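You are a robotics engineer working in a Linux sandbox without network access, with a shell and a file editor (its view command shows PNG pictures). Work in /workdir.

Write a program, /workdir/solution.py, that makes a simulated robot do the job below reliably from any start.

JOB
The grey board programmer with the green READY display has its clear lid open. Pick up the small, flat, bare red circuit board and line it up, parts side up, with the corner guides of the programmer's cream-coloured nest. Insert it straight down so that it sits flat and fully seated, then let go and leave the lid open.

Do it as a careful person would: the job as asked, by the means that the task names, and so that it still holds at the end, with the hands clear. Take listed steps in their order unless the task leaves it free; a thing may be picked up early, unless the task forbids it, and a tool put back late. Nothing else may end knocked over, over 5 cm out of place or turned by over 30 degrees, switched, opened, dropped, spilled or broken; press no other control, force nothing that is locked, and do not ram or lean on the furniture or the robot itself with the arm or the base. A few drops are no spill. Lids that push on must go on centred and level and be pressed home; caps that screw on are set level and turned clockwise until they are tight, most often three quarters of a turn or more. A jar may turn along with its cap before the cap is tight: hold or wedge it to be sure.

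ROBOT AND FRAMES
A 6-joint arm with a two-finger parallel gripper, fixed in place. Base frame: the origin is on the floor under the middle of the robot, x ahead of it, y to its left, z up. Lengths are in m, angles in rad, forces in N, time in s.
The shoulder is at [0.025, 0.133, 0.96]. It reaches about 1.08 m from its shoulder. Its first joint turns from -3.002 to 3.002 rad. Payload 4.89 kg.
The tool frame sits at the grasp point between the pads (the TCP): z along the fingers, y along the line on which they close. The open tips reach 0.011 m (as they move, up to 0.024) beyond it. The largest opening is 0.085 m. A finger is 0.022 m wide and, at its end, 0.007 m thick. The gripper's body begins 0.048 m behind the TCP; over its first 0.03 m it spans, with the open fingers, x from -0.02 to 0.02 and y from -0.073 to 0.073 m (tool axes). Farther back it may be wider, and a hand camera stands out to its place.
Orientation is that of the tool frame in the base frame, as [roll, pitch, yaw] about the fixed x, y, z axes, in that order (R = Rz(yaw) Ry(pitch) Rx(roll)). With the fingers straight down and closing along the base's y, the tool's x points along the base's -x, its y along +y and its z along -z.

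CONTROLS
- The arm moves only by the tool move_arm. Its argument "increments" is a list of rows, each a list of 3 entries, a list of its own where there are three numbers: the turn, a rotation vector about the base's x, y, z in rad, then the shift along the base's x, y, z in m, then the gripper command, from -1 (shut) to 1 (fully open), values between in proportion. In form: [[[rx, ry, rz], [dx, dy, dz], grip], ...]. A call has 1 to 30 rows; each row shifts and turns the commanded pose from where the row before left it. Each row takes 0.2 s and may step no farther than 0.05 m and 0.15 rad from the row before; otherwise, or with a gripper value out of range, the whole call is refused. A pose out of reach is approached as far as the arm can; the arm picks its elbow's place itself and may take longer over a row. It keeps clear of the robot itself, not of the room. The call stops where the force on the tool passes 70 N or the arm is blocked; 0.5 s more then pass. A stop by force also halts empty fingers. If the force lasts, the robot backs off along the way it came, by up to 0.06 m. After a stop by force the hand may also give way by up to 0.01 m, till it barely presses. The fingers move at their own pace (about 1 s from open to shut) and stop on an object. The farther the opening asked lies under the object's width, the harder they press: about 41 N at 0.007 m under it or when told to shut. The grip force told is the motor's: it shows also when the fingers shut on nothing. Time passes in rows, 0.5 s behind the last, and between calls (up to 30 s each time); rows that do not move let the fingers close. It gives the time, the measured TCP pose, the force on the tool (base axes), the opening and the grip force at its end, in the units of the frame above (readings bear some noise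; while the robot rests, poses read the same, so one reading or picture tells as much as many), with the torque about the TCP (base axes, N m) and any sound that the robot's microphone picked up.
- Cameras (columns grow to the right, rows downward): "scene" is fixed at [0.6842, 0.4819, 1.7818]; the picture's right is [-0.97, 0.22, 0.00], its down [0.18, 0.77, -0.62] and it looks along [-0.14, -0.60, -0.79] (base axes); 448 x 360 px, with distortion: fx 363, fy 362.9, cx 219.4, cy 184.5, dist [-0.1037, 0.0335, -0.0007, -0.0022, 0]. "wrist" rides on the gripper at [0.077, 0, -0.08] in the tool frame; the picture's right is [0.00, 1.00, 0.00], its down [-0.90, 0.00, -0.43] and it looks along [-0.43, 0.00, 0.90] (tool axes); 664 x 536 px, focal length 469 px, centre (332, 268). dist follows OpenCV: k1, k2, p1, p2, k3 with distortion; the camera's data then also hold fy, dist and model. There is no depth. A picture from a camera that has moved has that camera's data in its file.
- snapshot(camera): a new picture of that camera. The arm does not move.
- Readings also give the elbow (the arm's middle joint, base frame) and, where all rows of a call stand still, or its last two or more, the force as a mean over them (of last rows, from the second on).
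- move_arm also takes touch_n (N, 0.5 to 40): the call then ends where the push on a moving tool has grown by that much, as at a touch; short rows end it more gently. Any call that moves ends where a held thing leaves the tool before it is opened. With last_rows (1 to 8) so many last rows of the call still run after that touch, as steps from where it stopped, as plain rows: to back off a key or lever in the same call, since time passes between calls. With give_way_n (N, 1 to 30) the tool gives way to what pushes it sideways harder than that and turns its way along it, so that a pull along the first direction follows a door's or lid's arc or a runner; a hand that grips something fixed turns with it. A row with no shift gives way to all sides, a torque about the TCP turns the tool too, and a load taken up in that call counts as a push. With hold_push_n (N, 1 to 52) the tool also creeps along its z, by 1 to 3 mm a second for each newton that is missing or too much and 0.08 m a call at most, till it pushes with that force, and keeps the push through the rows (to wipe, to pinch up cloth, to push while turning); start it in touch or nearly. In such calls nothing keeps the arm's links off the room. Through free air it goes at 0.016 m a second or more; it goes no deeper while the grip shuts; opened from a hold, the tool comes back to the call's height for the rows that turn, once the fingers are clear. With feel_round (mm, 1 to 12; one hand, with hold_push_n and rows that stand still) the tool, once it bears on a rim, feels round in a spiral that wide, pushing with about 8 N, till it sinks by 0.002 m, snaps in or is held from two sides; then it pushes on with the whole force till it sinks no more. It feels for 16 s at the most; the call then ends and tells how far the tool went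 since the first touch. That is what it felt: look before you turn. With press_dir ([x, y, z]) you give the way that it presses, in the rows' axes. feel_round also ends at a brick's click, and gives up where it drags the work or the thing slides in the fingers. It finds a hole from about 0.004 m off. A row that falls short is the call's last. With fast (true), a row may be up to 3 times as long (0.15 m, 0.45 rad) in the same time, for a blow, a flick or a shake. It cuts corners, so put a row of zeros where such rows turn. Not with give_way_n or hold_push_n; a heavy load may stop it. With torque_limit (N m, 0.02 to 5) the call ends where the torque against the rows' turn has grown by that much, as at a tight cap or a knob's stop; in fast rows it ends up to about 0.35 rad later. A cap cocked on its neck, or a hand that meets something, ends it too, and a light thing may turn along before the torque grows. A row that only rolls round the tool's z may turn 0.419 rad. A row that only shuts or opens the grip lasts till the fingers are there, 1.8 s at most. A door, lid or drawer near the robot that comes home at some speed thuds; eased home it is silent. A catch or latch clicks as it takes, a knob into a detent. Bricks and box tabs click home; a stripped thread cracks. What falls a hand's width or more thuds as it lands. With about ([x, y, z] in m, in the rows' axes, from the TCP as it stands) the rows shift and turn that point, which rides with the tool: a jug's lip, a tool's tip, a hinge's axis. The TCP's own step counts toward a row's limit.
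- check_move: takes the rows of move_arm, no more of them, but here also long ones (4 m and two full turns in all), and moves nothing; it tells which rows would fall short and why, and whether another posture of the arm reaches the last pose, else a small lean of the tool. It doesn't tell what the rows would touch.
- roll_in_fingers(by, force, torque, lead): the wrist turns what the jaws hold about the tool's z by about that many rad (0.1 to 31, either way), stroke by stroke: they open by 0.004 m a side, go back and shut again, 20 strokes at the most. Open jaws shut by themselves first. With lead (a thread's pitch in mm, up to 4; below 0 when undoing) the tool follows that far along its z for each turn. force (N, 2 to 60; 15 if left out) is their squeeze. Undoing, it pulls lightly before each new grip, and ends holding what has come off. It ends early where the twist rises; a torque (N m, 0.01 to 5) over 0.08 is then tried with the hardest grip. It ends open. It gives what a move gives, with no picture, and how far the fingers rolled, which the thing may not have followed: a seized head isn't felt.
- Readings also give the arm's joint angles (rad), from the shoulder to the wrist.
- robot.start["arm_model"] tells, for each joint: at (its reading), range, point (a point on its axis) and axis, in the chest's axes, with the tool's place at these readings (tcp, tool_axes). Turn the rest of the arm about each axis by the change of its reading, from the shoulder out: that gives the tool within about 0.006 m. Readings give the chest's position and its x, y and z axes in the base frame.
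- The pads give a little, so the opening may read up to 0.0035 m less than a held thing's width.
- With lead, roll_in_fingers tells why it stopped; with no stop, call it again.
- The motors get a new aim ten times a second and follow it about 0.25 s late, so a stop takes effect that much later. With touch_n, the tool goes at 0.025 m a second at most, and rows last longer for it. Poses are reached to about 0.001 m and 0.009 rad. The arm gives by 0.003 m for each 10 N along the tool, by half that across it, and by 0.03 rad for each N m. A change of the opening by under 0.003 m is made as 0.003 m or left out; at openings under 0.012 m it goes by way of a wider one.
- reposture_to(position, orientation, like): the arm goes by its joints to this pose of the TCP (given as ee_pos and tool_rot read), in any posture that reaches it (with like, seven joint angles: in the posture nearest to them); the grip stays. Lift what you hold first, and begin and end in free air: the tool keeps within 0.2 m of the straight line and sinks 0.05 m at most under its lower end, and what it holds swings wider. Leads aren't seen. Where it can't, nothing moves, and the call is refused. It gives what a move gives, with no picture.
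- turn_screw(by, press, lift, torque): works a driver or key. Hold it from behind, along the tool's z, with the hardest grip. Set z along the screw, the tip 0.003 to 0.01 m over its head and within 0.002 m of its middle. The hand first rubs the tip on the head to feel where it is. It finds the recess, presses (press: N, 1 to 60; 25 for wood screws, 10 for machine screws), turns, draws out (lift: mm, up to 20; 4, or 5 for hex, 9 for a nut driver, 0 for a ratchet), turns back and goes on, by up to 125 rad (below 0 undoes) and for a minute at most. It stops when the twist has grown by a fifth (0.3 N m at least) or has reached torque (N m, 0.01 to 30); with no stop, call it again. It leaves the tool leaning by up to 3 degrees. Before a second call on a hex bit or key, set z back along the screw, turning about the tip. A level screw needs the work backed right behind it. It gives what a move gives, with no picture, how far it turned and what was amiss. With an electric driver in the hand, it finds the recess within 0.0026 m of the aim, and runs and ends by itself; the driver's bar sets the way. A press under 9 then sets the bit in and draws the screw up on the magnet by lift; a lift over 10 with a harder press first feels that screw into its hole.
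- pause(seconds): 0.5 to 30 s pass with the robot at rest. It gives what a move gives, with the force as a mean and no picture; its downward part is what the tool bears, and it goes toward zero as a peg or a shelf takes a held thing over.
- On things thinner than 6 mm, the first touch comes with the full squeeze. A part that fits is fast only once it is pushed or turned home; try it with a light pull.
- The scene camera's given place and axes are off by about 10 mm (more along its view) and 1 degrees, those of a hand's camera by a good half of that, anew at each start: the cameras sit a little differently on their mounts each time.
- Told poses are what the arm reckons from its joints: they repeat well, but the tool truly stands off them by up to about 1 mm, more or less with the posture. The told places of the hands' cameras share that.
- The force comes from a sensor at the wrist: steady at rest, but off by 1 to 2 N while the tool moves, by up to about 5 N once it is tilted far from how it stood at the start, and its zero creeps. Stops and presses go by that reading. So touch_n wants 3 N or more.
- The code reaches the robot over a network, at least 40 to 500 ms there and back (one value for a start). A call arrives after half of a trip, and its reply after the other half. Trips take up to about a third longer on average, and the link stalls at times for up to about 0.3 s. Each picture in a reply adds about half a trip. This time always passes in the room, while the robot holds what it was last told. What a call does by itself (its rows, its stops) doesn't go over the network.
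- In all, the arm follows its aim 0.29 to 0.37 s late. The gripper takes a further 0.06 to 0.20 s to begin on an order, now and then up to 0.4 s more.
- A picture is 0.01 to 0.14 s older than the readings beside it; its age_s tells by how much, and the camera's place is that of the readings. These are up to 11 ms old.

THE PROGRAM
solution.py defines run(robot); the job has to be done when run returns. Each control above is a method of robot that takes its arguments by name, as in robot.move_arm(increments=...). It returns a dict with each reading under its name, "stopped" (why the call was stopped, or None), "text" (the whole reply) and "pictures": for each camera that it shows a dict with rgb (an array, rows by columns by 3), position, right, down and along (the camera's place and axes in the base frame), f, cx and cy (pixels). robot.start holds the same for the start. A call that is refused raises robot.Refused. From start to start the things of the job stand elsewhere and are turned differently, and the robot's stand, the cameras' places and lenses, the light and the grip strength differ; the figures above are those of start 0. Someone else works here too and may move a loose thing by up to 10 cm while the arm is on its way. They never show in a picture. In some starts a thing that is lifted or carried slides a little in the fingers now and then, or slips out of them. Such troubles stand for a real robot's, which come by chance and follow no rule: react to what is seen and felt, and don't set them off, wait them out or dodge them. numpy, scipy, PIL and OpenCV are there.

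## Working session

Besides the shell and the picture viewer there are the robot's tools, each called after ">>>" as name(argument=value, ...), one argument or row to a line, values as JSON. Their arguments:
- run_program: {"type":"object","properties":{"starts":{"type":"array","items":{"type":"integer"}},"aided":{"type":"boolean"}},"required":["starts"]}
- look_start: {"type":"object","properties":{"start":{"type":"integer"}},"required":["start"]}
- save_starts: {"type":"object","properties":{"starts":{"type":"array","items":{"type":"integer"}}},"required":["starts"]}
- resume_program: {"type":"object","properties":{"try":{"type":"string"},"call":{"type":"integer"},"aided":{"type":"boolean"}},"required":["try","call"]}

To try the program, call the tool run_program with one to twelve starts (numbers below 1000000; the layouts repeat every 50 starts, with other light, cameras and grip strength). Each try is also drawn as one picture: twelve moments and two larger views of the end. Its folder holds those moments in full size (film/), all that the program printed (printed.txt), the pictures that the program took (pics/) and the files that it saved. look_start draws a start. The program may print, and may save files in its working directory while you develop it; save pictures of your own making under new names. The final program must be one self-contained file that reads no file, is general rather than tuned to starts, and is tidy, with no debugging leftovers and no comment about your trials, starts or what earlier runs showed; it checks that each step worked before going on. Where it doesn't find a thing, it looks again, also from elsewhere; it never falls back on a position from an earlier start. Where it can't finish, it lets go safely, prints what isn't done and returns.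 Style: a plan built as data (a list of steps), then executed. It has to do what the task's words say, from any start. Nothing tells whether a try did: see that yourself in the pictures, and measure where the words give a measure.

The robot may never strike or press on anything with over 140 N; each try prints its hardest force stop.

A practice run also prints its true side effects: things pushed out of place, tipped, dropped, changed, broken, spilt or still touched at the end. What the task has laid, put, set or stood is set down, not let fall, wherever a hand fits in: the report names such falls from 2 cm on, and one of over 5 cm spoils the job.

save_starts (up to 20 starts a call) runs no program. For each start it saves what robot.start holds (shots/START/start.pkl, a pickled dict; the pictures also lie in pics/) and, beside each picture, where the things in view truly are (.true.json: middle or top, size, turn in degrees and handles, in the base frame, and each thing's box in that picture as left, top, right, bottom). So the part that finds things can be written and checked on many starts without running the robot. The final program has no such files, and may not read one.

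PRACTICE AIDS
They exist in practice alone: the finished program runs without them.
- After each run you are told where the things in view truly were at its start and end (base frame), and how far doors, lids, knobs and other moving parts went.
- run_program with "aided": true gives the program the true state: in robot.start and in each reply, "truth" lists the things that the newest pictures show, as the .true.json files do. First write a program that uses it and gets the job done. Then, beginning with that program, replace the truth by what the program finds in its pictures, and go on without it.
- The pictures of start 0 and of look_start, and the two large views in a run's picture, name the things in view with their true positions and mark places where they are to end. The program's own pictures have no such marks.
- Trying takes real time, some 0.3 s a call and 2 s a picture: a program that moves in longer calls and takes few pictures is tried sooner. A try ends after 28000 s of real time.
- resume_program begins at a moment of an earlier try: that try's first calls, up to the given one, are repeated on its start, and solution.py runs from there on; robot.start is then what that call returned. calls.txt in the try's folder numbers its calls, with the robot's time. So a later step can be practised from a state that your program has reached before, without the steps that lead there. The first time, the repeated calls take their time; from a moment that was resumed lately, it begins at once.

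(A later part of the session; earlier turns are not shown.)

View /tmp/a.png

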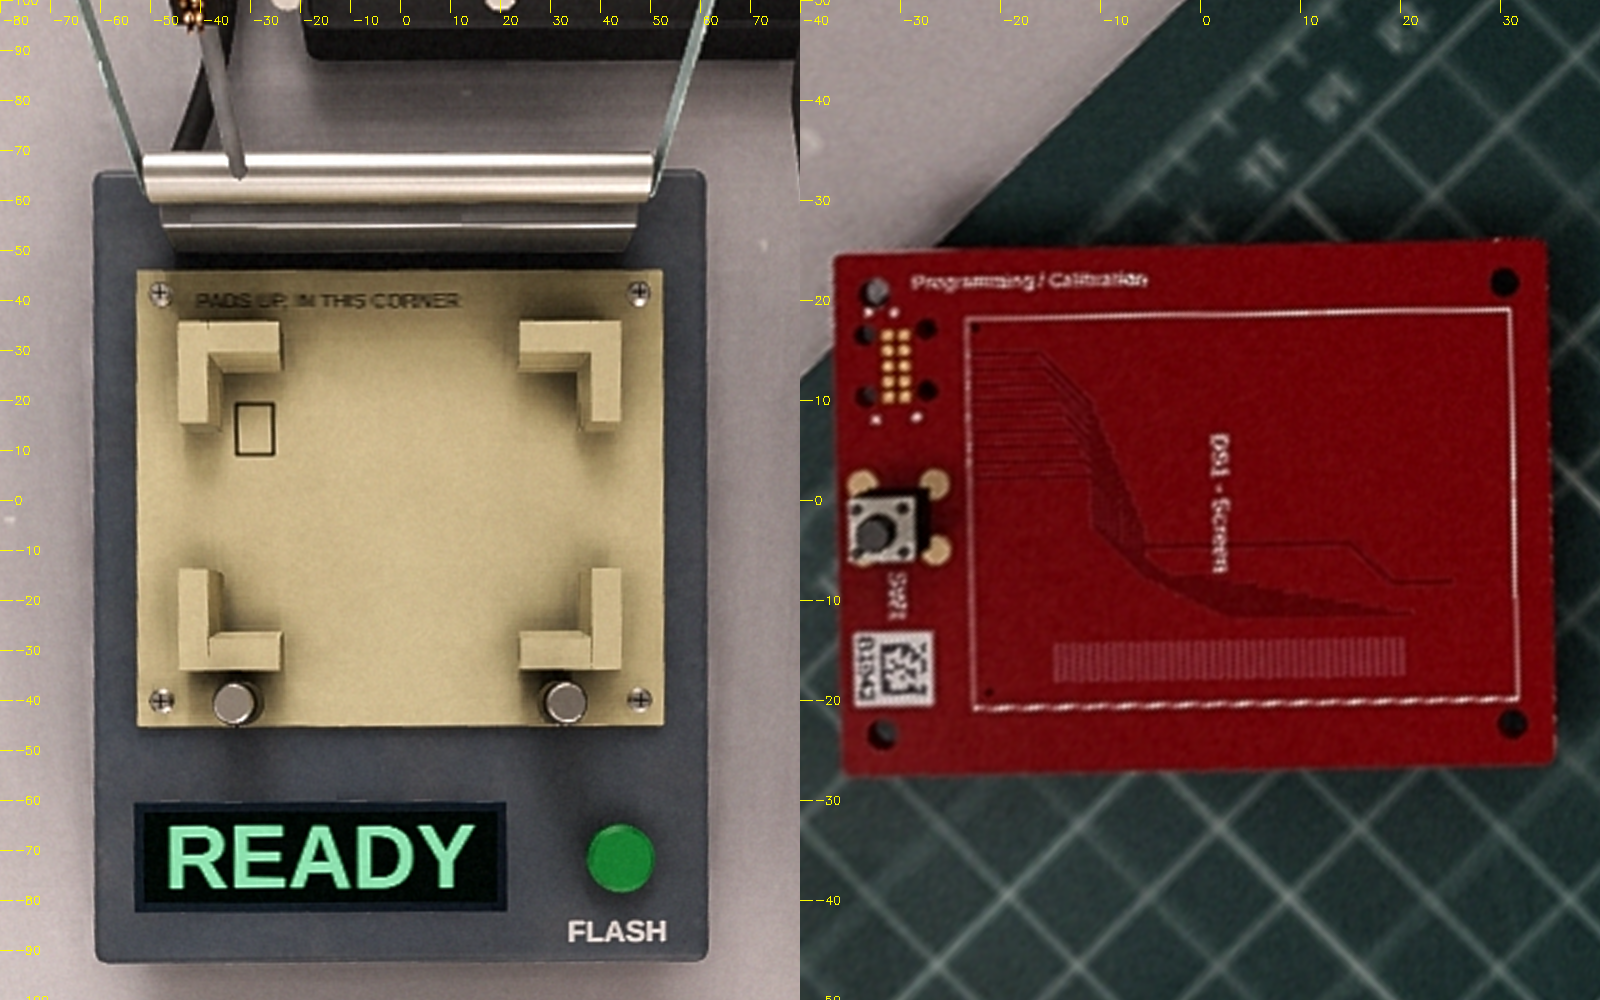

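View /tmp/b.png

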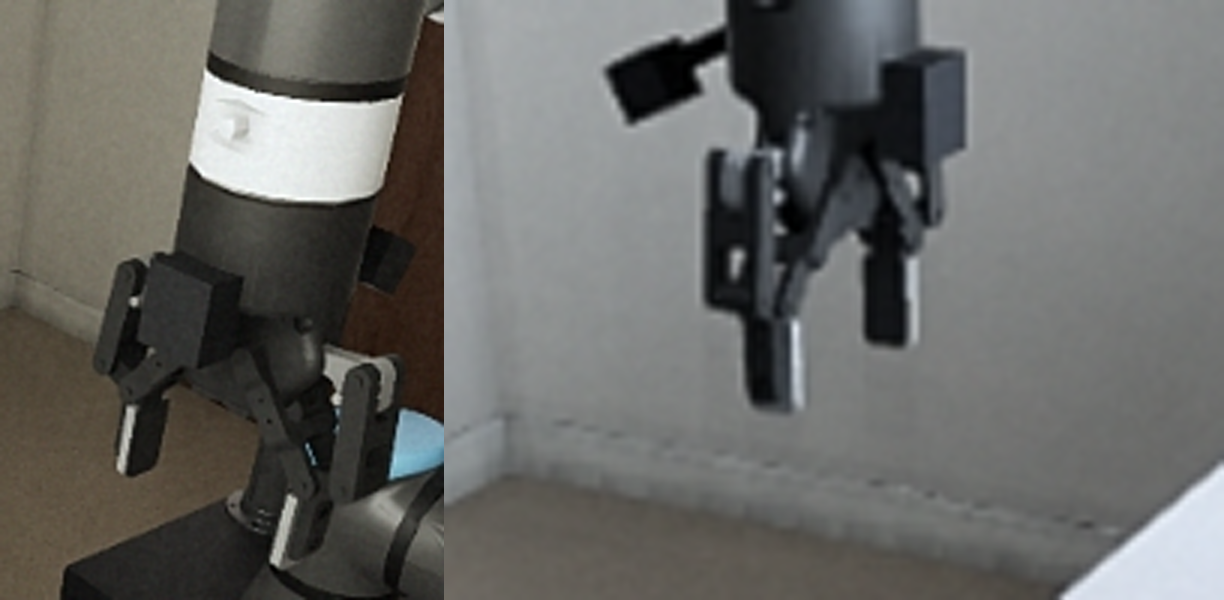

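```bash
mkdir -p /workdir/src; cd /workdir; cat > src/a_arm.py <<'E'
"""Put the bare red circuit board into the nest of the board programmer.

Frames: the nest's and the board's own frames have u along the long side and v along the
short side. The board sits right when both coincide: its pads then lie over the printed
mark, at -u and +v, and +v points at the lid.
"""
from collections import namedtuple

import cv2
import numpy as np
from scipy.ndimage import gaussian_filter1d, map_coordinates
from scipy.optimize import least_squares
from scipy.spatial.transform import Rotation

UP = np.array([0.0, 0.0, 1.0])
FINGERS_DOWN = np.diag([-1.0, 1.0, -1.0])
FULL_OPENING = 0.085


class StepFailed(Exception):
    """A step's check did not pass."""


# ---------------------------------------------------------------- geometry

def turn(vector):
    return cv2.Rodrigues(np.asarray(vector, float))[0]


def turn_vector(matrix):
    return Rotation.from_matrix(matrix).as_rotvec()


def wrap(angle):
    return (angle + np.pi) % (2 * np.pi) - np.pi


class Pose:
    """A frame: its origin p and its axes, the columns of R."""

    def __init__(self, p, R=np.eye(3)):
        self.p, self.R = np.array(p, float), np.array(R, float)

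    @classmethod
    def level(cls, p, yaw):
        return cls(p, turn(UP * yaw))

    def __matmul__(self, other):
        return Pose(self.world(other.p), self.R @ other.R)

    def inverse(self):
        return Pose(-self.p @ self.R, self.R.T)

    def world(self, points):
        return np.asarray(points) @ self.R.T + self.p

    def local(self, points):
        return (np.asarray(points) - self.p) @ self.R

    def shifted(self, shift):
        return Pose(self.p + shift, self.R)

    def nudged(self, step):
        """Shifted by step[:3] and turned by step[3:6], both in its own axes."""
        return self @ Pose(step[:3], turn(step[3:6]))

    @property
    def yaw(self):
        return np.arctan2(self.R[1, 0], self.R[0, 0])

    @property
    def tilt(self):
        return np.arccos(min(1.0, abs(self.R[2, 2])))


def tool_pose(p, yaw, lean=(0.0, 0.0, 0.0)):
    """Fingers down, the camera looking towards yaw, then leant by a rotation vector."""
    return Pose(p, turn(lean) @ turn(UP * yaw) @ FINGERS_DOWN)


def yaw_and_lean(tool):
    axis = np.cross(-UP, tool.R[:, 2])
    size = np.linalg.norm(axis)
    lean = axis / max(size, 1e-9) * np.arctan2(size, -tool.R[2, 2])
    return Pose(tool.p, turn(-lean) @ tool.R @ FINGERS_DOWN).yaw, lean


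def tip_reach(opening):
    """How far the fingertips stand beyond the TCP; they swing on a linkage."""
    return np.interp(opening, [0.0, 0.03, 0.05, 0.064, 0.07, 0.077, 0.085],
                     [0.024, 0.0235, 0.0206, 0.0177, 0.0162, 0.0138, 0.011])


# ---------------------------------------------------------------- the arm

class Arm:
    """Moves the tool, and keeps track of the commanded and the measured pose."""

    JOINTS = [0, 1, 3, 4, 5, 6]
    MARGIN = np.array([0.05, 0.05, 0.2, 0.05, 0.05, 0.04])

    def __init__(self, robot):
        self.robot, self.reading = robot, robot.start
        self.opening = FULL_OPENING
        self.aim = self.pose
        model = robot.start["arm_model"]
        chest = Pose(robot.start["chest position"], np.transpose(robot.start["chest axes"]))
        self.home = np.array(model["at"])[self.JOINTS]
        self.limits = np.array(model["range"])[self.JOINTS]
        self.points = chest.world(np.array(model["point"])[self.JOINTS])
        self.axes = np.array(model["axis"])[self.JOINTS] @ chest.R.T
        self.home_pose = self.pose

    @property
    def pose(self):
        axes = Rotation.from_euler("xyz", self.reading["tool_rot"]).as_matrix()
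        return Pose(self.reading["ee_pos"], axes)

    def outward(self, p):
        """The level direction from the arm's first axis to p."""
        away = (p - self.points[0]) * [1, 1, 0]
        return away / np.linalg.norm(away)

    def bearing(self, p):
        return np.arctan2(*self.outward(p)[1::-1])

    def first_joint(self, p):
        side = (self.home_pose.p - self.points[0]) @ self.axes[1]
        distance = np.linalg.norm((p - self.points[0])[:2])
        return self.bearing(p) - np.arcsin(min(1.0, side / distance))

    def unwound_yaw(self, tool):
        """The tool's yaw, counted the way round that the last joint can turn."""
        middle = self.first_joint(tool.p)
        return middle + wrap(yaw_and_lean(tool)[0] - middle)

    def forward(self, joints):
        moved, points, axes = Pose(np.zeros(3)), [], []
        for angle, point, axis in zip(joints - self.home, self.points, self.axes):
            points.append(moved.world(point))
            axes.append(moved.R @ axis)
            R = turn(axis * angle)
            moved = moved @ Pose(point - R @ point, R)
        return moved @ self.home_pose, np.array(points), np.array(axes)

    def reaches(self, tool):
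        """Whether the elbow-up posture reaches the pose, clear of the joints' ends."""
        first = self.first_joint(tool.p)
        joints = np.array([first, 0.6, 1.0, 1.6, np.pi / 2, first - self.unwound_yaw(tool)])
        for _ in range(25):
            at, points, axes = self.forward(joints)
            error = np.r_[tool.p - at.p, turn_vector(tool.R @ at.R.T)]
            if np.linalg.norm(error) < 2e-4:
                return bool(np.all(joints > self.limits[:, 0] + self.MARGIN)
                            and np.all(joints < self.limits[:, 1] - self.MARGIN))
            J = np.vstack([np.cross(axes, at.p - points).T, axes.T])
            step = np.linalg.solve(J.T @ J + 1e-5 * np.eye(6), J.T @ error)
            joints = joints + step * min(1.0, 0.3 / np.abs(step).max())
        return False

    def send(self, poses, **options):
        grip = 2 * self.opening / FULL_OPENING - 1
        rows = [[turn_vector(b.R @ a.R.T).tolist(), (b.p - a.p).tolist(), float(grip)]
                for a, b in zip([self.aim] + poses, poses)]
        self.reading = self.robot.move_arm(increments=rows, **options)
        stopped = self.reading["stopped"] or ""
        if "row's line" in stopped:
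            way = poses[-1].p - self.aim.p
            self.aim = self.aim.shifted(way * ((self.pose.p - self.aim.p) @ way) / (way @ way))
        elif stopped or "out of reach" in self.reading["text"]:
            self.aim = self.pose
        else:
            self.aim = poses[-1]
        return stopped

    def move(self, goal, step=0.04, turn_step=0.13):
        """Go to the pose in a straight line."""
        start = self.aim
        yaws = self.unwound_yaw(start), self.unwound_yaw(goal)
        leans = yaw_and_lean(start)[1], yaw_and_lean(goal)[1]
        angle = abs(yaws[1] - yaws[0]) + np.linalg.norm(leans[1] - leans[0])
        count = int(max(1, np.ceil(np.linalg.norm(goal.p - start.p) / step),
                        np.ceil(angle / turn_step)))
        poses = [tool_pose(start.p + s * (goal.p - start.p), yaws[0] + s * (yaws[1] - yaws[0]),
                           leans[0] + s * (leans[1] - leans[0]))
                 for s in np.arange(1, count + 1) / count]
        for first in range(0, count, 30):
            stopped = self.send(poses[first:first + 30])
            if stopped:
                raise StepFailed(stopped.split(";")[0])
        if np.linalg.norm(self.pose.p - goal.p) > 0.008:
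            raise StepFailed("the arm fell short of its aim")

    def feel(self, shift, step, force=3.5):
        """Shift the tool until it touches something. Tells whether it did."""
        shift = np.asarray(shift, float)
        count = int(np.clip(np.ceil(np.linalg.norm(shift) / step), 1, 30))
        poses = [self.aim.shifted(shift * (k + 1) / count) for k in range(count)]
        stopped = self.send(poses, touch_n=force)
        if "left the tool" in stopped:
            raise StepFailed("the board left the fingers")
        return bool(stopped)

    def set_opening(self, opening):
        self.opening = opening
        self.send([self.aim])
E
cat > /tmp/collect.py <<'E'

import pickle
def run(robot):
    arm=Arm(robot); out=[]
    T={t['name']:t for t in robot.start['truth']}
    n=np.array(T["programmer's nest"]['top']); ny=np.radians(T["programmer's nest"]['yaw']+90)
    def snap(tag):
        r=robot.snapshot(camera='wrist'); T.update({t['name']:t for t in r['truth']})
        print(tag,np.round((arm.pose.p-arm.aim.p)*1e3,1),np.round(turn_vector(arm.pose.R@arm.aim.R.T)*1e3))
        out.append(dict(tag=tag,reading={k:v for k,v in arm.reading.items() if k not in('pictures','truth')},meta={k:v for k,v in r['pictures']['wrist'].items() if k!='rgb'},truth=dict(T)))
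    def view(tgt,yaw,dist,lean0=0,zmin=0):
        for l in np.arange(lean0,.9,.1):
            t=tool_pose([0,0,0],yaw,np.cross(arm.outward(tgt),UP)*l)
            d=t.R@np.array([-.43,0,.903])
            t.p=tgt-dist*d-t.R@np.array([.077,0,-.08])
            if t.p[2]<zmin: t.p-=d*(zmin-t.p[2])/-d[2]
            if arm.reaches(t): arm.move(t); return True
        print('unreachable'); return False
    for tag,a in (('n0',(ny,.25,0,1.09)),('n1',(ny+.9,.25,0,1.09)),('n2',(ny-.9,.25,0,1.09)),('n3',(ny,.22,.4,1.03)),('n4',(ny,.17,0,1.0))):
        if view(n,*a): snap(tag)
    view(n,ny,.25,0,1.09)
    b=np.array(T['circuit board']['centre'])
    if view(b,arm.bearing(b),.25,0,1.05): snap('b0')
    b=np.array(T['circuit board']['centre'])
    if view(b,np.radians(T['circuit board']['yaw']+90),.16,0,.97): snap('b1')
    pickle.dump(dict(views=out,start={k:v for k,v in robot.start.items() if k!='pictures'}),open('data.pkl','wb'))
E
cat src/a_arm.py /tmp/collect.py > solution.py; python3 - <<'E'
import pickle,sys,numpy as np,time
sys.path.insert(0,'/workdir')
from solution import *
class R: start=pickle.load(open('/workdir/shots/0/start.pkl','rb'))
a=Arm(R)
at,_,_=a.forward(np.array([-0.173, 1.002, 0.529, 1.525, 1.571, -0.175])); print(at.p, 'expect 0.9188 -0.0148 0.9623',at.R.round(3))
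t=time.time()
for l in (0,.2,.4,.5,.6,.7,.8,1):
    xs=[x for x in np.arange(.85,1.2,.005) if a.reaches(tool_pose([x,0,.92],0,[0,-l,0]))]
    ys=[x for x in np.arange(.85,1.2,.005) if a.reaches(tool_pose([x,0,.92],0.785,np.array([.707,-.707,0])*l))]
    zs=[x for x in np.arange(.85,1.2,.005) if a.reaches(tool_pose([x,0,.92],-0.785,np.array([-.707,-.707,0])*l))]
    print(l,max(xs).round(3),max(ys).round(3),max(zs).round(3))
print(time.time()-t)
E
```

```text
[ 0.9185182  -0.01424599  0.96206663] expect 0.9188 -0.0148 0.9623 [[-1.    -0.002 -0.006]
 [-0.002  1.     0.001]
 [ 0.006  0.001 -1.   ]]
0 0.955 0.955 0.955
0.2 1.005 0.99 0.99
0.4 1.05 1.025 1.025
0.5 1.075 1.04 1.04
0.6 1.09 1.055 1.05
0.7 1.105 1.065 1.06
0.8 1.12 1.08 1.07
1 1.135 1.09 1.08
6.259112596511841
```

>>> run_program(
  starts=[1,2,4,5,8,11,15,22,24,27],
  aided=true,
)

```text
start 1: the program ran to its end; ended at 25 s after 15 calls; force stops 0; side effects: none; picture: runs/010_start1/film.png
truly, at the start (base frame, m): circuit board middle [0.767, 0.153, 0.906], turned 48.0 degrees; programmer's nest top [0.747, -0.2, 0.942], turned -90.0 degrees; probe lead plug middle [0.77, 0.271, 0.905], turned 76.0 degrees; printed meter cover middle [0.765, 0.523, 0.928], turned 2.0 degrees
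truly, at the end (base frame, m): circuit board middle [0.767, 0.153, 0.906], turned 48.0 degrees; programmer's nest top [0.747, -0.2, 0.942], turned -90.0 degrees; board test button middle [0.748, 0.131, 0.911], slid to -0.0 (shut 0.0, open 0.0); four-pin plug middle [0.867, 0.101, 0.905], turned 20.0 degrees; white probe lead middle [0.796, 0.285, 0.905]; white pressure sensor middle [0.903, 0.151, 0.922], turned 0.0 degrees; display lens middle [0.73, 0.02, 0.904], turned -90.0 degrees; machined brass turbine body middle [0.926, 0.182, 0.921], turned 0.0 degrees; four-core sensor lead middle [0.918, 0.105, 0.908]; black sensor lead middle [0.939, 0.249, 0.91]; ribbed union nut middle [0.97, 0.194, 0.922], turned to -0.0 degrees (shut 0.0, open 360.0); brass pressure sensor middle [0.92, 0.302, 0.915], turned -2.0 degrees; white temperature probe middle [0.953, 0.29, 0.914], turned -2.0 degrees; grey sensor manifold middle [0.939, 0.327, 0.918], turned -2.0 degrees; grey union nut middle [0.982, 0.329, 0.918], turned to 0.0 degrees (shut 0.0, open 360.0); brass check valve middle [0.805, 0.45, 0.925], turned 95.0 degrees
truly, parts that move: programmer lid turns from 0 (shut) to 105 (open) degrees: 105 at the start, 105 to 105 on the way, 105 at the end; flash button slides from 0 (shut) to 2 (open) mm: -0 at the start, -0 to -0 on the way, -0 at the end; hand pump plunger slides from 0 (shut) to 35 (open) mm: -0 at the start, -0 to -0 on the way, -0 at the end; ribbed union nut turns from 0 (shut) to 360 (open) degrees: -0 at the start, -0 to -0 on the way, -0 at the end; grey union nut turns from 0 (shut) to 360 (open) degrees: 0 at the start, 0 to 0 on the way, 0 at the end; board test button slides from 0 (shut) to 0 (open) mm: -0 at the start, -0 to -0 on the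 way, -0 at the end
n0 [-0.8  0.3  0.2] [2. 2. 1.]
n1 [-0.3  0.7  0.7] [1. 1. 1.]
n2 [-0.6  0.2  0.9] [-4.  2.  2.]
n3 [-0.9  0.3  0.5] [ 1. -4. -2.]
n4 [-0.4  0.6  1. ] [ 0. -1. -6.]
b0 [-0.4  1.1  0.4] [ 1.  3. -1.]
b1 [-0.6  0.4 -0.3] [-3.  2.  0.]

start 2: the program ran to its end; ended at 22 s after 15 calls; force stops 0; side effects: none; picture: runs/010_start2/film.png
truly, at the start (base frame, m): circuit board middle [0.849, -0.104, 0.906], turned -63.0 degrees; programmer's nest top [0.797, -0.3, 0.942], turned -90.0 degrees; probe lead plug middle [0.82, 0.171, 0.905], turned 76.0 degrees
truly, at the end (base frame, m): circuit board middle [0.849, -0.104, 0.906], turned -63.0 degrees; programmer's nest top [0.797, -0.3, 0.942], turned -90.0 degrees; board test button middle [0.836, -0.079, 0.911], slid to -0.0 (shut 0.0, open 0.0); display lens middle [0.78, -0.08, 0.904], turned -90.0 degrees; four-pin plug middle [0.917, 0.002, 0.905], turned 20.0 degrees; four-core sensor lead middle [0.968, 0.005, 0.908]; white pressure sensor middle [0.953, 0.051, 0.922], turned 0.0 degrees; programmer lid middle [0.87, -0.3, 1.008], turned to 105.0 degrees (shut 0.0, open 105.0); board programmer middle [0.785, -0.3, 0.927], turned -90.0 degrees; machined brass turbine body middle [0.976, 0.082, 0.921], turned 0.0 degrees; ribbed union nut middle [1.02, 0.094, 0.922], turned to -0.0 degrees (shut 0.0, open 360.0); flash button middle [0.727, -0.343, 0.943], slid to -0.0 (shut 0.0, open 0.002); black sensor lead middle [0.989, 0.15, 0.91]; white probe lead middle [0.845, 0.185, 0.905]; antistatic tray middle [0.98, -0.365, 0.906], turned -90.0 degrees; grey printed turbine body middle [1.151, -0.022, 0.921], turned -91.0 degrees
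truly, parts that move: programmer lid turns from 0 (shut) to 105 (open) degrees: 105 at the start, 105 to 105 on the way, 105 at the end; flash button slides from 0 (shut) to 2 (open) mm: -0 at the start, -0 to -0 on the way, -0 at the end; hand pump plunger slides from 0 (shut) to 35 (open) mm: -0 at the start, -0 to -0 on the way, -0 at the end; ribbed union nut turns from 0 (shut) to 360 (open) degrees: -0 at the start, -0 to -0 on the way, -0 at the end; board test button slides from 0 (shut) to 0 (open) mm: -0 at the start, -0 to -0 on the way, -0 at the end
n0 [ 0.2 -0.2 -0.3] [-1. -0.  1.]
n1 [-0.2  0.3 -0.5] [-1.  2.  5.]
n2 [ 0.2 -0.2 -0.3] [-0.  0.  1.]
n3 [-1.2 -0.2 -0.3] [-0.  1. -0.]
n4 [ 0.   0.7 -0.3] [-4.  2. -1.]
b0 [-0.2  0.2 -0.5] [-1. -2.  3.]
b1 [ 0.2 -0.5 -0.4] [1. 6. 1.]

start 4: the program ran to its end; ended at 22 s after 15 calls; force stops 0; side effects: none; picture: runs/010_start4/film.png
truly, at the start (base frame, m): circuit board middle [0.839, 0.106, 0.906], turned 179.0 degrees; programmer's nest top [0.797, -0.2, 0.942], turned -90.0 degrees
truly, at the end (base frame, m): circuit board middle [0.839, 0.106, 0.906], turned 179.0 degrees; programmer's nest top [0.797, -0.2, 0.942], turned -90.0 degrees; board test button middle [0.868, 0.106, 0.911], slid to -0.0 (shut 0.0, open 0.0); four-pin plug middle [0.917, 0.101, 0.905], turned 20.0 degrees; display lens middle [0.78, 0.02, 0.904], turned -90.0 degrees; white pressure sensor middle [0.953, 0.151, 0.922], turned 0.0 degrees; four-core sensor lead middle [0.968, 0.105, 0.908]; machined brass turbine body middle [0.976, 0.182, 0.921], turned 0.0 degrees; white probe lead middle [0.846, 0.285, 0.905]; black sensor lead middle [0.989, 0.249, 0.91]; brass pressure sensor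 middle [0.97, 0.302, 0.915], turned -2.0 degrees; grey sensor manifold middle [0.989, 0.327, 0.918], turned -2.0 degrees; programmer lid middle [0.87, -0.2, 1.008], turned to 105.0 degrees (shut 0.0, open 105.0); board programmer middle [0.785, -0.2, 0.927], turned -90.0 degrees; flow meter middle [0.938, 0.416, 0.932], turned 61.0 degrees; cutting mat middle [0.998, 0.398, 0.901], turned -90.0 degrees
truly, parts that move: programmer lid turns from 0 (shut) to 105 (open) degrees: 105 at the start, 105 to 105 on the way, 105 at the end; flash button slides from 0 (shut) to 2 (open) mm: -0 at the start, -0 to -0 on the way, -0 at the end; hand pump plunger slides from 0 (shut) to 35 (open) mm: -0 at the start, -0 to -0 on the way, -0 at the end; red vent tap turns from 0 (shut) to 90 (open) degrees: 90 at the start, 90 to 90 on the way, 90 at the end; board test button slides from 0 (shut) to 0 (open) mm: -0 at the start, -0 to -0 on the way, -0 at the end; ribbed union nut turns from 0 (shut) to 360 (open) degrees: -0 at the start, -0 to -0 on the way, -0 at the end
n0 [-0.4  0.5 -1. ] [ 2.  2. -1.]
n1 [-0.1  0.2 -0.5] [1. 1. 3.]
n2 [-0.8  0.3 -0.3] [-3.  0. -1.]
n3 [-0.6  0.   0. ] [-1.  1. -2.]
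n4 [-0.7  0.  -0.1] [ 0.  3. -4.]
b0 [-1.1 -0.1  0.1] [-2.  3.  1.]
b1 [-1.8  0.2 -0.2] [3. 2. 4.]

start 5: the program ran to its end; ended at 26 s after 15 calls; force stops 0; side effects: none; picture: runs/010_start5/film.png
truly, at the start (base frame, m): circuit board middle [0.857, 0.052, 0.906], turned 27.0 degrees; programmer's nest top [0.847, -0.25, 0.942], turned -90.0 degrees
truly, at the end (base frame, m): circuit board middle [0.857, 0.052, 0.906], turned 27.0 degrees; programmer's nest top [0.847, -0.25, 0.942], turned -90.0 degrees; board test button middle [0.832, 0.038, 0.911], slid to -0.0 (shut 0.0, open 0.0); display lens middle [0.83, -0.03, 0.904], turned -90.0 degrees; four-pin plug middle [0.967, 0.051, 0.905], turned 20.0 degrees; four-core sensor lead middle [1.018, 0.055, 0.908]; probe lead plug middle [0.87, 0.221, 0.905], turned 76.0 degrees; white probe lead middle [0.896, 0.235, 0.905]; board programmer middle [0.835, -0.25, 0.927], turned -90.0 degrees; programmer lid middle [0.92, -0.25, 1.008], turned to 105.0 degrees (shut 0.0, open 105.0); cutting mat middle [1.048, 0.348, 0.901], turned -90.0 degrees; antistatic tray middle [1.03, -0.315, 0.906], turned -90.0 degrees; thread cap middle [1.135, -0.27, 0.905], turned -90.0 degrees
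truly, parts that move: programmer lid turns from 0 (shut) to 105 (open) degrees: 105 at the start, 105 to 105 on the way, 105 at the end; hand pump plunger slides from 0 (shut) to 35 (open) mm: -0 at the start, -0 to -0 on the way, -0 at the end; red vent tap turns from 0 (shut) to 90 (open) degrees: 90 at the start, 90 to 90 on the way, 90 at the end; flash button slides from 0 (shut) to 2 (open) mm: -0 at the start, -0 to -0 on the way, -0 at the end; board test button slides from 0 (shut) to 0 (open) mm: -0 at the start, -0 to -0 on the way, -0 at the end
n0 [-0.4 -0.4  1.4] [-1.  2.  2.]
n1 [0.  0.2 0.9] [ 0.  0. -2.]
n2 [-0.1 -0.1  0.7] [-2. -1. -1.]
n3 [-0.4  0.5  1.2] [ 4. -2. -5.]
n4 [-1.   0.9  1.2] [ 2. -2.  4.]
b0 [-0.6  0.1  0.6] [-1. -2.  1.]
b1 [-0.5  0.6  0. ] [-3.  5. -3.]

start 8: the program ran to its end; ended at 27 s after 15 calls; force stops 0; side effects: none; picture: runs/010_start8/film.png
truly, at the start (base frame, m): circuit board middle [0.904, -0.021, 0.906], turned 4.0 degrees; programmer's nest top [0.847, -0.3, 0.942], turned -90.0 degrees
truly, at the end (base frame, m): circuit board middle [0.904, -0.021, 0.906], turned 4.0 degrees; programmer's nest top [0.847, -0.3, 0.942], turned -90.0 degrees; board test button middle [0.875, -0.023, 0.911], slid to -0.0 (shut 0.0, open 0.0); four-pin plug middle [0.967, 0.002, 0.905], turned 20.0 degrees; display lens middle [0.83, -0.08, 0.904], turned -90.0 degrees; white pressure sensor middle [1.003, 0.051, 0.922], turned 0.0 degrees; four-core sensor lead middle [1.018, 0.005, 0.908]; machined brass turbine body middle [1.026, 0.082, 0.921], turned 0.0 degrees; probe lead plug middle [0.87, 0.171, 0.905], turned 76.0 degrees; white probe lead middle [0.895, 0.185, 0.905]; programmer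 lid middle [0.92, -0.3, 1.008], turned to 105.0 degrees (shut 0.0, open 105.0); board programmer middle [0.835, -0.3, 0.927], turned -90.0 degrees; cutting mat middle [1.048, 0.298, 0.901], turned -90.0 degrees; antistatic tray middle [1.03, -0.365, 0.906], turned -90.0 degrees; thread cap middle [1.135, -0.32, 0.905], turned -90.0 degrees; thread cap middle [1.147, -0.36, 0.905], turned -90.0 degrees
truly, parts that move: programmer lid turns from 0 (shut) to 105 (open) degrees: 105 at the start, 105 to 105 on the way, 105 at the end; flash button slides from 0 (shut) to 2 (open) mm: -0 at the start, -0 to -0 on the way, -0 at the end; hand pump plunger slides from 0 (shut) to 35 (open) mm: -0 at the start, -0 to -0 on the way, -0 at the end; red vent tap turns from 0 (shut) to 90 (open) degrees: 90 at the start, 90 to 90 on the way, 90 at the end; board test button slides from 0 (shut) to 0 (open) mm: -0 at the start, -0 to -0 on the way, -0 at the end; ribbed union nut turns from 0 (shut) to 360 (open) degrees: -0 at the start, -0 to -0 on the way, -0 at the end
n0 [-0.2  0.5  0.6] [-1.  2.  1.]
n1 [0.1 0.5 0.3] [-2.  4.  1.]
n2 [ 0.2  0.6 -0.3] [ 1. -1. -3.]
n3 [-0. -0.  0.] [ 1. -2.  2.]
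n4 [0.9 0.6 1. ] [-1. -0.  2.]
b0 [ 1.2 -1.   0.4] [-2.  3. -3.]
b1 [ 0.9  0.7 -0.4] [-2.  0. -4.]

start 11: the program ran to its end; ended at 28 s after 15 calls; force stops 0; side effects: none; picture: runs/010_start11/film.png
truly, at the start (base frame, m): circuit board middle [0.645, -0.75, 0.906], turned 86.0 degrees; programmer's nest top [0.175, -0.811, 0.942], turned -135.0 degrees; display lens middle [0.318, -0.643, 0.904], turned -135.0 degrees; probe lead plug middle [0.524, -0.494, 0.905], turned 31.0 degrees; board programmer middle [0.166, -0.803, 0.927], turned -135.0 degrees; programmer lid middle [0.227, -0.863, 1.008], turned to 105.0 degrees (shut 0.0, open 105.0); four-pin plug middle [0.473, -0.682, 0.905], turned -25.0 degrees; white probe lead middle [0.552, -0.502, 0.905]
truly, at the end (base frame, m): circuit board middle [0.645, -0.75, 0.906], turned 86.0 degrees; ribbed union nut middle [0.611, -0.69, 0.922], turned to -0.0 degrees (shut 0.0, open 360.0); board test button middle [0.643, -0.778, 0.911], slid to -0.0 (shut 0.0, open 0.0); pressure sensor plug middle [0.63, -0.679, 0.905], turned 101.0 degrees; machined brass turbine body middle [0.571, -0.667, 0.921], turned -45.0 degrees; white pressure sensor middle [0.533, -0.673, 0.922], turned -45.0 degrees; black sensor lead middle [0.629, -0.629, 0.91]; grey printed turbine body middle [0.622, -0.864, 0.921], turned -136.0 degrees; four-core sensor lead middle [0.511, -0.716, 0.908]; white temperature probe middle [0.667, -0.61, 0.914], turned -47.0 degrees; brass pressure sensor middle [0.652, -0.578, 0.915], turned -47.0 degrees; grey union nut middle [0.715, -0.602, 0.918], turned to 0.0 degrees (shut 0.0, open 360.0); four-pin plug middle [0.473, -0.682, 0.905], turned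 -25.0 degrees; grey sensor manifold middle [0.683, -0.574, 0.918], turned -47.0 degrees; cutting mat middle [0.74, -0.53, 0.901], turned -135.0 degrees; white probe lead middle [0.552, -0.502, 0.905]
truly, parts that move: programmer lid turns from 0 (shut) to 105 (open) degrees: 105 at the start, 105 to 105 on the way, 105 at the end; hand pump plunger slides from 0 (shut) to 35 (open) mm: -0 at the start, -0 to -0 on the way, -0 at the end; red vent tap turns from 0 (shut) to 90 (open) degrees: 90 at the start, 90 to 90 on the way, 90 at the end; flash button slides from 0 (shut) to 2 (open) mm: -0 at the start, -0 to -0 on the way, -0 at the end; ribbed union nut turns from 0 (shut) to 360 (open) degrees: -0 at the start, -0 to -0 on the way, -0 at the end; grey union nut turns from 0 (shut) to 360 (open) degrees: 0 at the start, 0 to 0 on the way, 0 at the end; board test button slides from 0 (shut) to 0 (open) mm: -0 at the start, -0 to -0 on the way, -0 at the end
n0 [ 0.4 -0.5 -0.6] [ 4. -1. -0.]
n1 [-0.3 -0.3  0.6] [-0. -2.  3.]
n2 [ 0.7 -0.6  0.5] [ 0.  1. -4.]
n3 [0.8 0.1 0.6] [-0. -0. -1.]
n4 [ 1.3 -0.4 -0. ] [-1. -2. -3.]
b0 [ 0.7 -0.4  1.6] [ 0. -0. -3.]
b1 [-0.3 -0.2  2.3] [-1. -1. -1.]

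start 15: the program ran to its end; ended at 20 s after 15 calls; force stops 0; side effects: none; picture: runs/010_start15/film.png
truly, at the start (base frame, m): circuit board middle [0.967, 0.03, 0.906], turned -103.0 degrees; programmer's nest top [0.797, -0.2, 0.942], turned -90.0 degrees; flash button middle [0.727, -0.243, 0.943], slid to -0.0 (shut 0.0, open 0.002); hand pump plunger middle [0.816, -0.36, 1.022], slid to -0.0 (shut 0.0, open 0.035); board programmer middle [0.785, -0.2, 0.927], turned -90.0 degrees; red vent tap middle [0.772, -0.442, 0.953], turned to 90.0 degrees (shut 0.0, open 90.0); air proof tester middle [0.78, -0.4, 0.942], turned -90.0 degrees; programmer lid middle [0.87, -0.2, 1.008], turned to 105.0 degrees (shut 0.0, open 105.0); brass port plug middle [0.816, -0.434, 0.96], turned -90.0 degrees
truly, at the end (base frame, m): circuit board middle [0.967, 0.03, 0.906], turned -103.0 degrees; board test button middle [0.973, 0.058, 0.911], slid to -0.0 (shut 0.0, open 0.0); four-core sensor lead middle [0.968, 0.105, 0.908]; four-pin plug middle [0.917, 0.102, 0.905], turned 20.0 degrees; white pressure sensor middle [0.953, 0.151, 0.922], turned 0.0 degrees; machined brass turbine body middle [0.976, 0.182, 0.921], turned 0.0 degrees; display lens middle [0.78, 0.02, 0.904], turned -90.0 degrees; grey printed turbine body middle [1.151, 0.078, 0.921], turned -91.0 degrees; thread cap middle [1.085, -0.22, 0.905], turned -90.0 degrees; white probe lead middle [0.845, 0.285, 0.905]; board programmer middle [0.785, -0.2, 0.927], turned -90.0 degrees; antistatic tray middle [0.98, -0.265, 0.906], turned -90.0 degrees; thread cap middle [1.097, -0.26, 0.905], turned -90.0 degrees; thread cap middle [1.085, -0.3, 0.905], turned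 -90.0 degrees; display lens middle [1.181, -0.247, 0.901], turned -84.0 degrees; cutting mat middle [0.998, 0.398, 0.901], turned -90.0 degrees
truly, parts that move: flash button slides from 0 (shut) to 2 (open) mm: -0 at the start, -0 to -0 on the way, -0 at the end; hand pump plunger slides from 0 (shut) to 35 (open) mm: -0 at the start, -0 to -0 on the way, -0 at the end; red vent tap turns from 0 (shut) to 90 (open) degrees: 90 at the start, 90 to 90 on the way, 90 at the end; programmer lid turns from 0 (shut) to 105 (open) degrees: 105 at the start, 105 to 105 on the way, 105 at the end; board test button slides from 0 (shut) to 0 (open) mm: -0 at the start, -0 to -0 on the way, -0 at the end; ribbed union nut turns from 0 (shut) to 360 (open) degrees: -0 at the start, -0 to -0 on the way, -0 at the end
n0 [ 0.6 -0.3 -0.7] [-0.  2. -0.]
n1 [ 0.  -0.4 -0.1] [3. 0. 3.]
n2 [ 0.2 -0.8 -0.4] [-5.  0. -5.]
n3 [ 0.6 -0.4  0.5] [-3.  0. -0.]
n4 [ 0.2 -0.4 -0.1] [ 2. -0. -2.]
b0 [-0.  -0.6 -0.6] [2. 2. 1.]
b1 [-0.2 -0.2  0.7] [ 0. -2. -4.]

start 22: the program ran to its end; ended at 25 s after 15 calls; force stops 0; side effects: none; picture: runs/010_start22/film.png
truly, at the start (base frame, m): circuit board middle [1.011, 0.034, 0.906], turned 175.0 degrees; programmer's nest top [0.697, -0.35, 0.942], turned -90.0 degrees; probe lead plug middle [0.72, 0.121, 0.905], turned 76.0 degrees
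truly, at the end (base frame, m): circuit board middle [1.011, 0.034, 0.906], turned 175.0 degrees; programmer's nest top [0.697, -0.35, 0.942], turned -90.0 degrees; board test button middle [1.04, 0.032, 0.911], slid to -0.0 (shut 0.0, open 0.0); ribbed union nut middle [0.92, 0.044, 0.922], turned to -0.0 degrees (shut 0.0, open 360.0); pressure sensor plug middle [0.925, 0.065, 0.905], turned 146.0 degrees; grey printed turbine body middle [1.051, -0.072, 0.921], turned -91.0 degrees; machined brass turbine body middle [0.876, 0.032, 0.921], turned 0.0 degrees; black sensor lead middle [0.889, 0.1, 0.91]; white pressure sensor middle [0.853, 0.001, 0.922], turned 0.0 degrees; white temperature probe middle [0.903, 0.14, 0.914], turned -2.0 degrees; four-core sensor lead middle [0.868, -0.045, 0.908]; grey union nut middle [0.931, 0.18, 0.918], turned to 0.0 degrees (shut 0.0, open 360.0); brass pressure sensor middle [0.87, 0.152, 0.915], turned -2.0 degrees; grey sensor manifold middle [0.889, 0.177, 0.918], turned -2.0 degrees; four-pin plug middle [0.817, -0.048, 0.905], turned 20.0 degrees; cutting mat middle [0.898, 0.248, 0.901], turned -90.0 degrees
truly, parts that move: programmer lid turns from 0 (shut) to 105 (open) degrees: 105 at the start, 105 to 105 on the way, 105 at the end; flash button slides from 0 (shut) to 2 (open) mm: -0 at the start, -0 to -0 on the way, -0 at the end; hand pump plunger slides from 0 (shut) to 35 (open) mm: -0 at the start, -0 to -0 on the way, -0 at the end; ribbed union nut turns from 0 (shut) to 360 (open) degrees: -0 at the start, -0 to -0 on the way, -0 at the end; grey union nut turns from 0 (shut) to 360 (open) degrees: 0 at the start, 0 to 0 on the way, 0 at the end; board test button slides from 0 (shut) to 0 (open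) mm: -0 at the start, -0 to -0 on the way, -0 at the end
n0 [-0.1 -1.1 -0.9] [ 4.  1. -1.]
n1 [-0.3 -0.1 -0.5] [ 4.  2. -1.]
n2 [-0.6 -0.4 -0.8] [-3.  0. -6.]
n3 [-0.2 -0.9 -0.3] [ 0. -3.  1.]
n4 [-0.4 -0.1 -0.7] [ 2.  4. -2.]
b0 [-1.2 -1.8 -0.1] [ 6. -1. -5.]
b1 [-1.3 -0.6 -0.3] [ 1.  1. -2.]

start 24: the program ran to its end; ended at 29 s after 15 calls; force stops 0; side effects: none; picture: runs/010_start24/film.png
truly, at the start (base frame, m): circuit board middle [1.007, -0.009, 0.906], turned 48.0 degrees; programmer's nest top [0.697, -0.45, 0.942], turned -90.0 degrees; printed meter cover middle [0.715, 0.273, 0.928], turned 2.0 degrees; brass check valve middle [0.755, 0.2, 0.925], turned 95.0 degrees; probe lead plug middle [0.72, 0.021, 0.905], turned 76.0 degrees; white probe lead middle [0.746, 0.035, 0.905]; flow meter middle [0.838, 0.166, 0.932], turned 61.0 degrees; white printed meter body middle [0.843, 0.244, 0.921], turned 43.0 degrees; flanged brass meter body middle [0.827, 0.318, 0.921], turned 45.0 degrees
truly, at the end (base frame, m): circuit board middle [1.005, -0.068, 0.906], turned 40.0 degrees; pressure sensor plug middle [0.925, -0.035, 0.905], turned 146.0 degrees; ribbed union nut middle [0.92, -0.056, 0.922], turned to 0.0 degrees (shut 0.0, open 360.0); board test button middle [0.983, -0.086, 0.911], slid to -0.0 (shut 0.0, open 0.0); white temperature probe middle [0.903, 0.04, 0.914], turned -2.0 degrees; grey union nut middle [0.931, 0.079, 0.918], turned to 0.0 degrees (shut 0.0, open 360.0); black sensor lead middle [0.889, -0.001, 0.91]; machined brass turbine body middle [0.876, -0.068, 0.921], turned 0.0 degrees; brass pressure sensor middle [0.87, 0.052, 0.915], turned -2.0 degrees; grey sensor manifold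 middle [0.889, 0.077, 0.918], turned -2.0 degrees; white pressure sensor middle [0.853, -0.099, 0.922], turned 0.0 degrees; grey printed turbine body middle [1.051, -0.172, 0.921], turned -91.0 degrees; cutting mat middle [0.898, 0.148, 0.901], turned -90.0 degrees; four-core sensor lead middle [0.868, -0.145, 0.908]; four-pin plug middle [0.817, -0.149, 0.905], turned 20.0 degrees; flow meter middle [0.838, 0.166, 0.932], turned 61.0 degrees
truly, parts that move: programmer lid turns from 0 (shut) to 105 (open) degrees: 105 at the start, 105 to 105 on the way, 105 at the end; hand pump plunger slides from 0 (shut) to 35 (open) mm: -0 at the start, -0 to -0 on the way, -0 at the end; red vent tap turns from 0 (shut) to 90 (open) degrees: 90 at the start, 90 to 90 on the way, 90 at the end; flash button slides from 0 (shut) to 2 (open) mm: -0 at the start, -0 to -0 on the way, -0 at the end; ribbed union nut turns from 0 (shut) to 360 (open) degrees: 0 at the start, 0 to 0 on the way, 0 at the end; grey union nut turns from 0 (shut) to 360 (open) degrees: 0 at the start, 0 to 0 on the way, 0 at the end; board test button slides from 0 (shut) to 0 (open) mm: -0 at the start, -0 to -0 on the way, -0 at the end
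n0 [ 0.7 -0.8 -0.1] [ 4.  2. -1.]
n1 [ 0.  -0.2 -0.6] [ 2.  3. -2.]
n2 [ 0.2 -0.4 -0.1] [-0.  2. -6.]
n3 [ 0.1 -0.4  0.2] [-1.  3.  1.]
n4 [-0.1 -0.3  0.4] [ 2. -0. -4.]
b0 [-0.  -0.9 -0.1] [ 0. -1. -3.]
b1 [-0.  -1.8  0.1] [ 3. -2.  1.]

start 27: the program ran to its end; ended at 25 s after 15 calls; force stops 0; side effects: none; picture: runs/010_start27/film.png
truly, at the start (base frame, m): circuit board middle [1.086, 0.022, 0.906], turned 174.0 degrees; programmer's nest top [0.847, -0.2, 0.942], turned -90.0 degrees
truly, at the end (base frame, m): circuit board middle [1.086, 0.022, 0.906], turned 174.0 degrees; programmer's nest top [0.847, -0.2, 0.942], turned -90.0 degrees; board test button middle [1.115, 0.019, 0.911], slid to -0.0 (shut 0.0, open 0.0); four-core sensor lead middle [1.018, 0.105, 0.908]; white pressure sensor middle [1.003, 0.151, 0.922], turned 0.0 degrees; grey printed turbine body middle [1.201, 0.078, 0.921], turned -91.0 degrees; machined brass turbine body middle [1.026, 0.182, 0.921], turned 0.0 degrees; ribbed union nut middle [1.07, 0.194, 0.922], turned to -0.0 degrees (shut 0.0, open 360.0); display lens middle [0.83, 0.02, 0.904], turned -90.0 degrees; black sensor lead middle [1.039, 0.249, 0.91]; programmer lid middle [0.92, -0.2, 1.008], turned to 105.0 degrees (shut 0.0, open 105.0); white temperature probe middle [1.053, 0.29, 0.914], turned -2.0 degrees; brass pressure sensor middle [1.02, 0.302, 0.915], turned -2.0 degrees; antistatic tray middle [1.03, -0.265, 0.906], turned -90.0 degrees; board programmer middle [0.835, -0.2, 0.927], turned -90.0 degrees; grey sensor manifold middle [1.039, 0.327, 0.918], turned -2.0 degrees
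truly, parts that move: programmer lid turns from 0 (shut) to 105 (open) degrees: 105 at the start, 105 to 105 on the way, 105 at the end; flash button slides from 0 (shut) to 2 (open) mm: -0 at the start, -0 to -0 on the way, -0 at the end; hand pump plunger slides from 0 (shut) to 35 (open) mm: -0 at the start, -0 to -0 on the way, -0 at the end; red vent tap turns from 0 (shut) to 90 (open) degrees: 90 at the start, 90 to 90 on the way, 90 at the end; ribbed union nut turns from 0 (shut) to 360 (open) degrees: -0 at the start, -0 to -0 on the way, -0 at the end; board test button slides from 0 (shut) to 0 (open) mm: -0 at the start, -0 to -0 on the way, -0 at the end
n0 [ 0.4 -0.1  0.7] [ 2. -0. -0.]
n1 [ 0.7  0.4 -0.3] [ 1. -2. -1.]
n2 [0.4 0.1 0.2] [-4.  2. -1.]
n3 [ 0.7 -0.   0.5] [-3. -0. -2.]
n4 [ 0.5 -0.7  1.4] [-2.  2. -4.]
b0 [ 1.3 -0.4  0.3] [-1. -1. -3.]
b1 [ 1.7 -1.   0.8] [ 2. -1.  3.]
```

```bash
cd /workdir; ls runs/010_start1 runs/010_start1/pics | tr '\n' ' '; python3 - <<'E'
import cv2,glob,numpy as np
ims=[]
for s in [1,2,4,5,8,11,15,22,24,27]:
    fs=sorted(glob.glob(f'runs/010_start{s}/pics/*wrist.png'))
    for f in (fs[1],fs[-2]):
        i=cv2.resize(cv2.imread(f),None,fx=.6,fy=.6,interpolation=cv2.INTER_AREA); cv2.putText(i,str(s),(5,20),0,.7,(0,255,255),2); ims.append(i)
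ims=ims[0::2]+ims[1::2]
cv2.imwrite('/tmp/a.png',np.vstack([np.hstack(ims[i:i+5]) for i in range(0,20,5)]))
E
```

```text
runs/010_start1: calls.txt data.pkl film film.png pics printed.txt solution.py  runs/010_start1/pics: 000_scene.json 000_scene.png 000_wrist.json 000_wrist.png 002_wrist.json 002_wrist.png 005_wrist.json 005_wrist.png 007_wrist.json 007_wrist.png 010_wrist.json 010_wrist.png 012_wrist.json 012_wrist.png 016_wrist.json 016_wrist.png 018_wrist.json 018_wrist.png 
```

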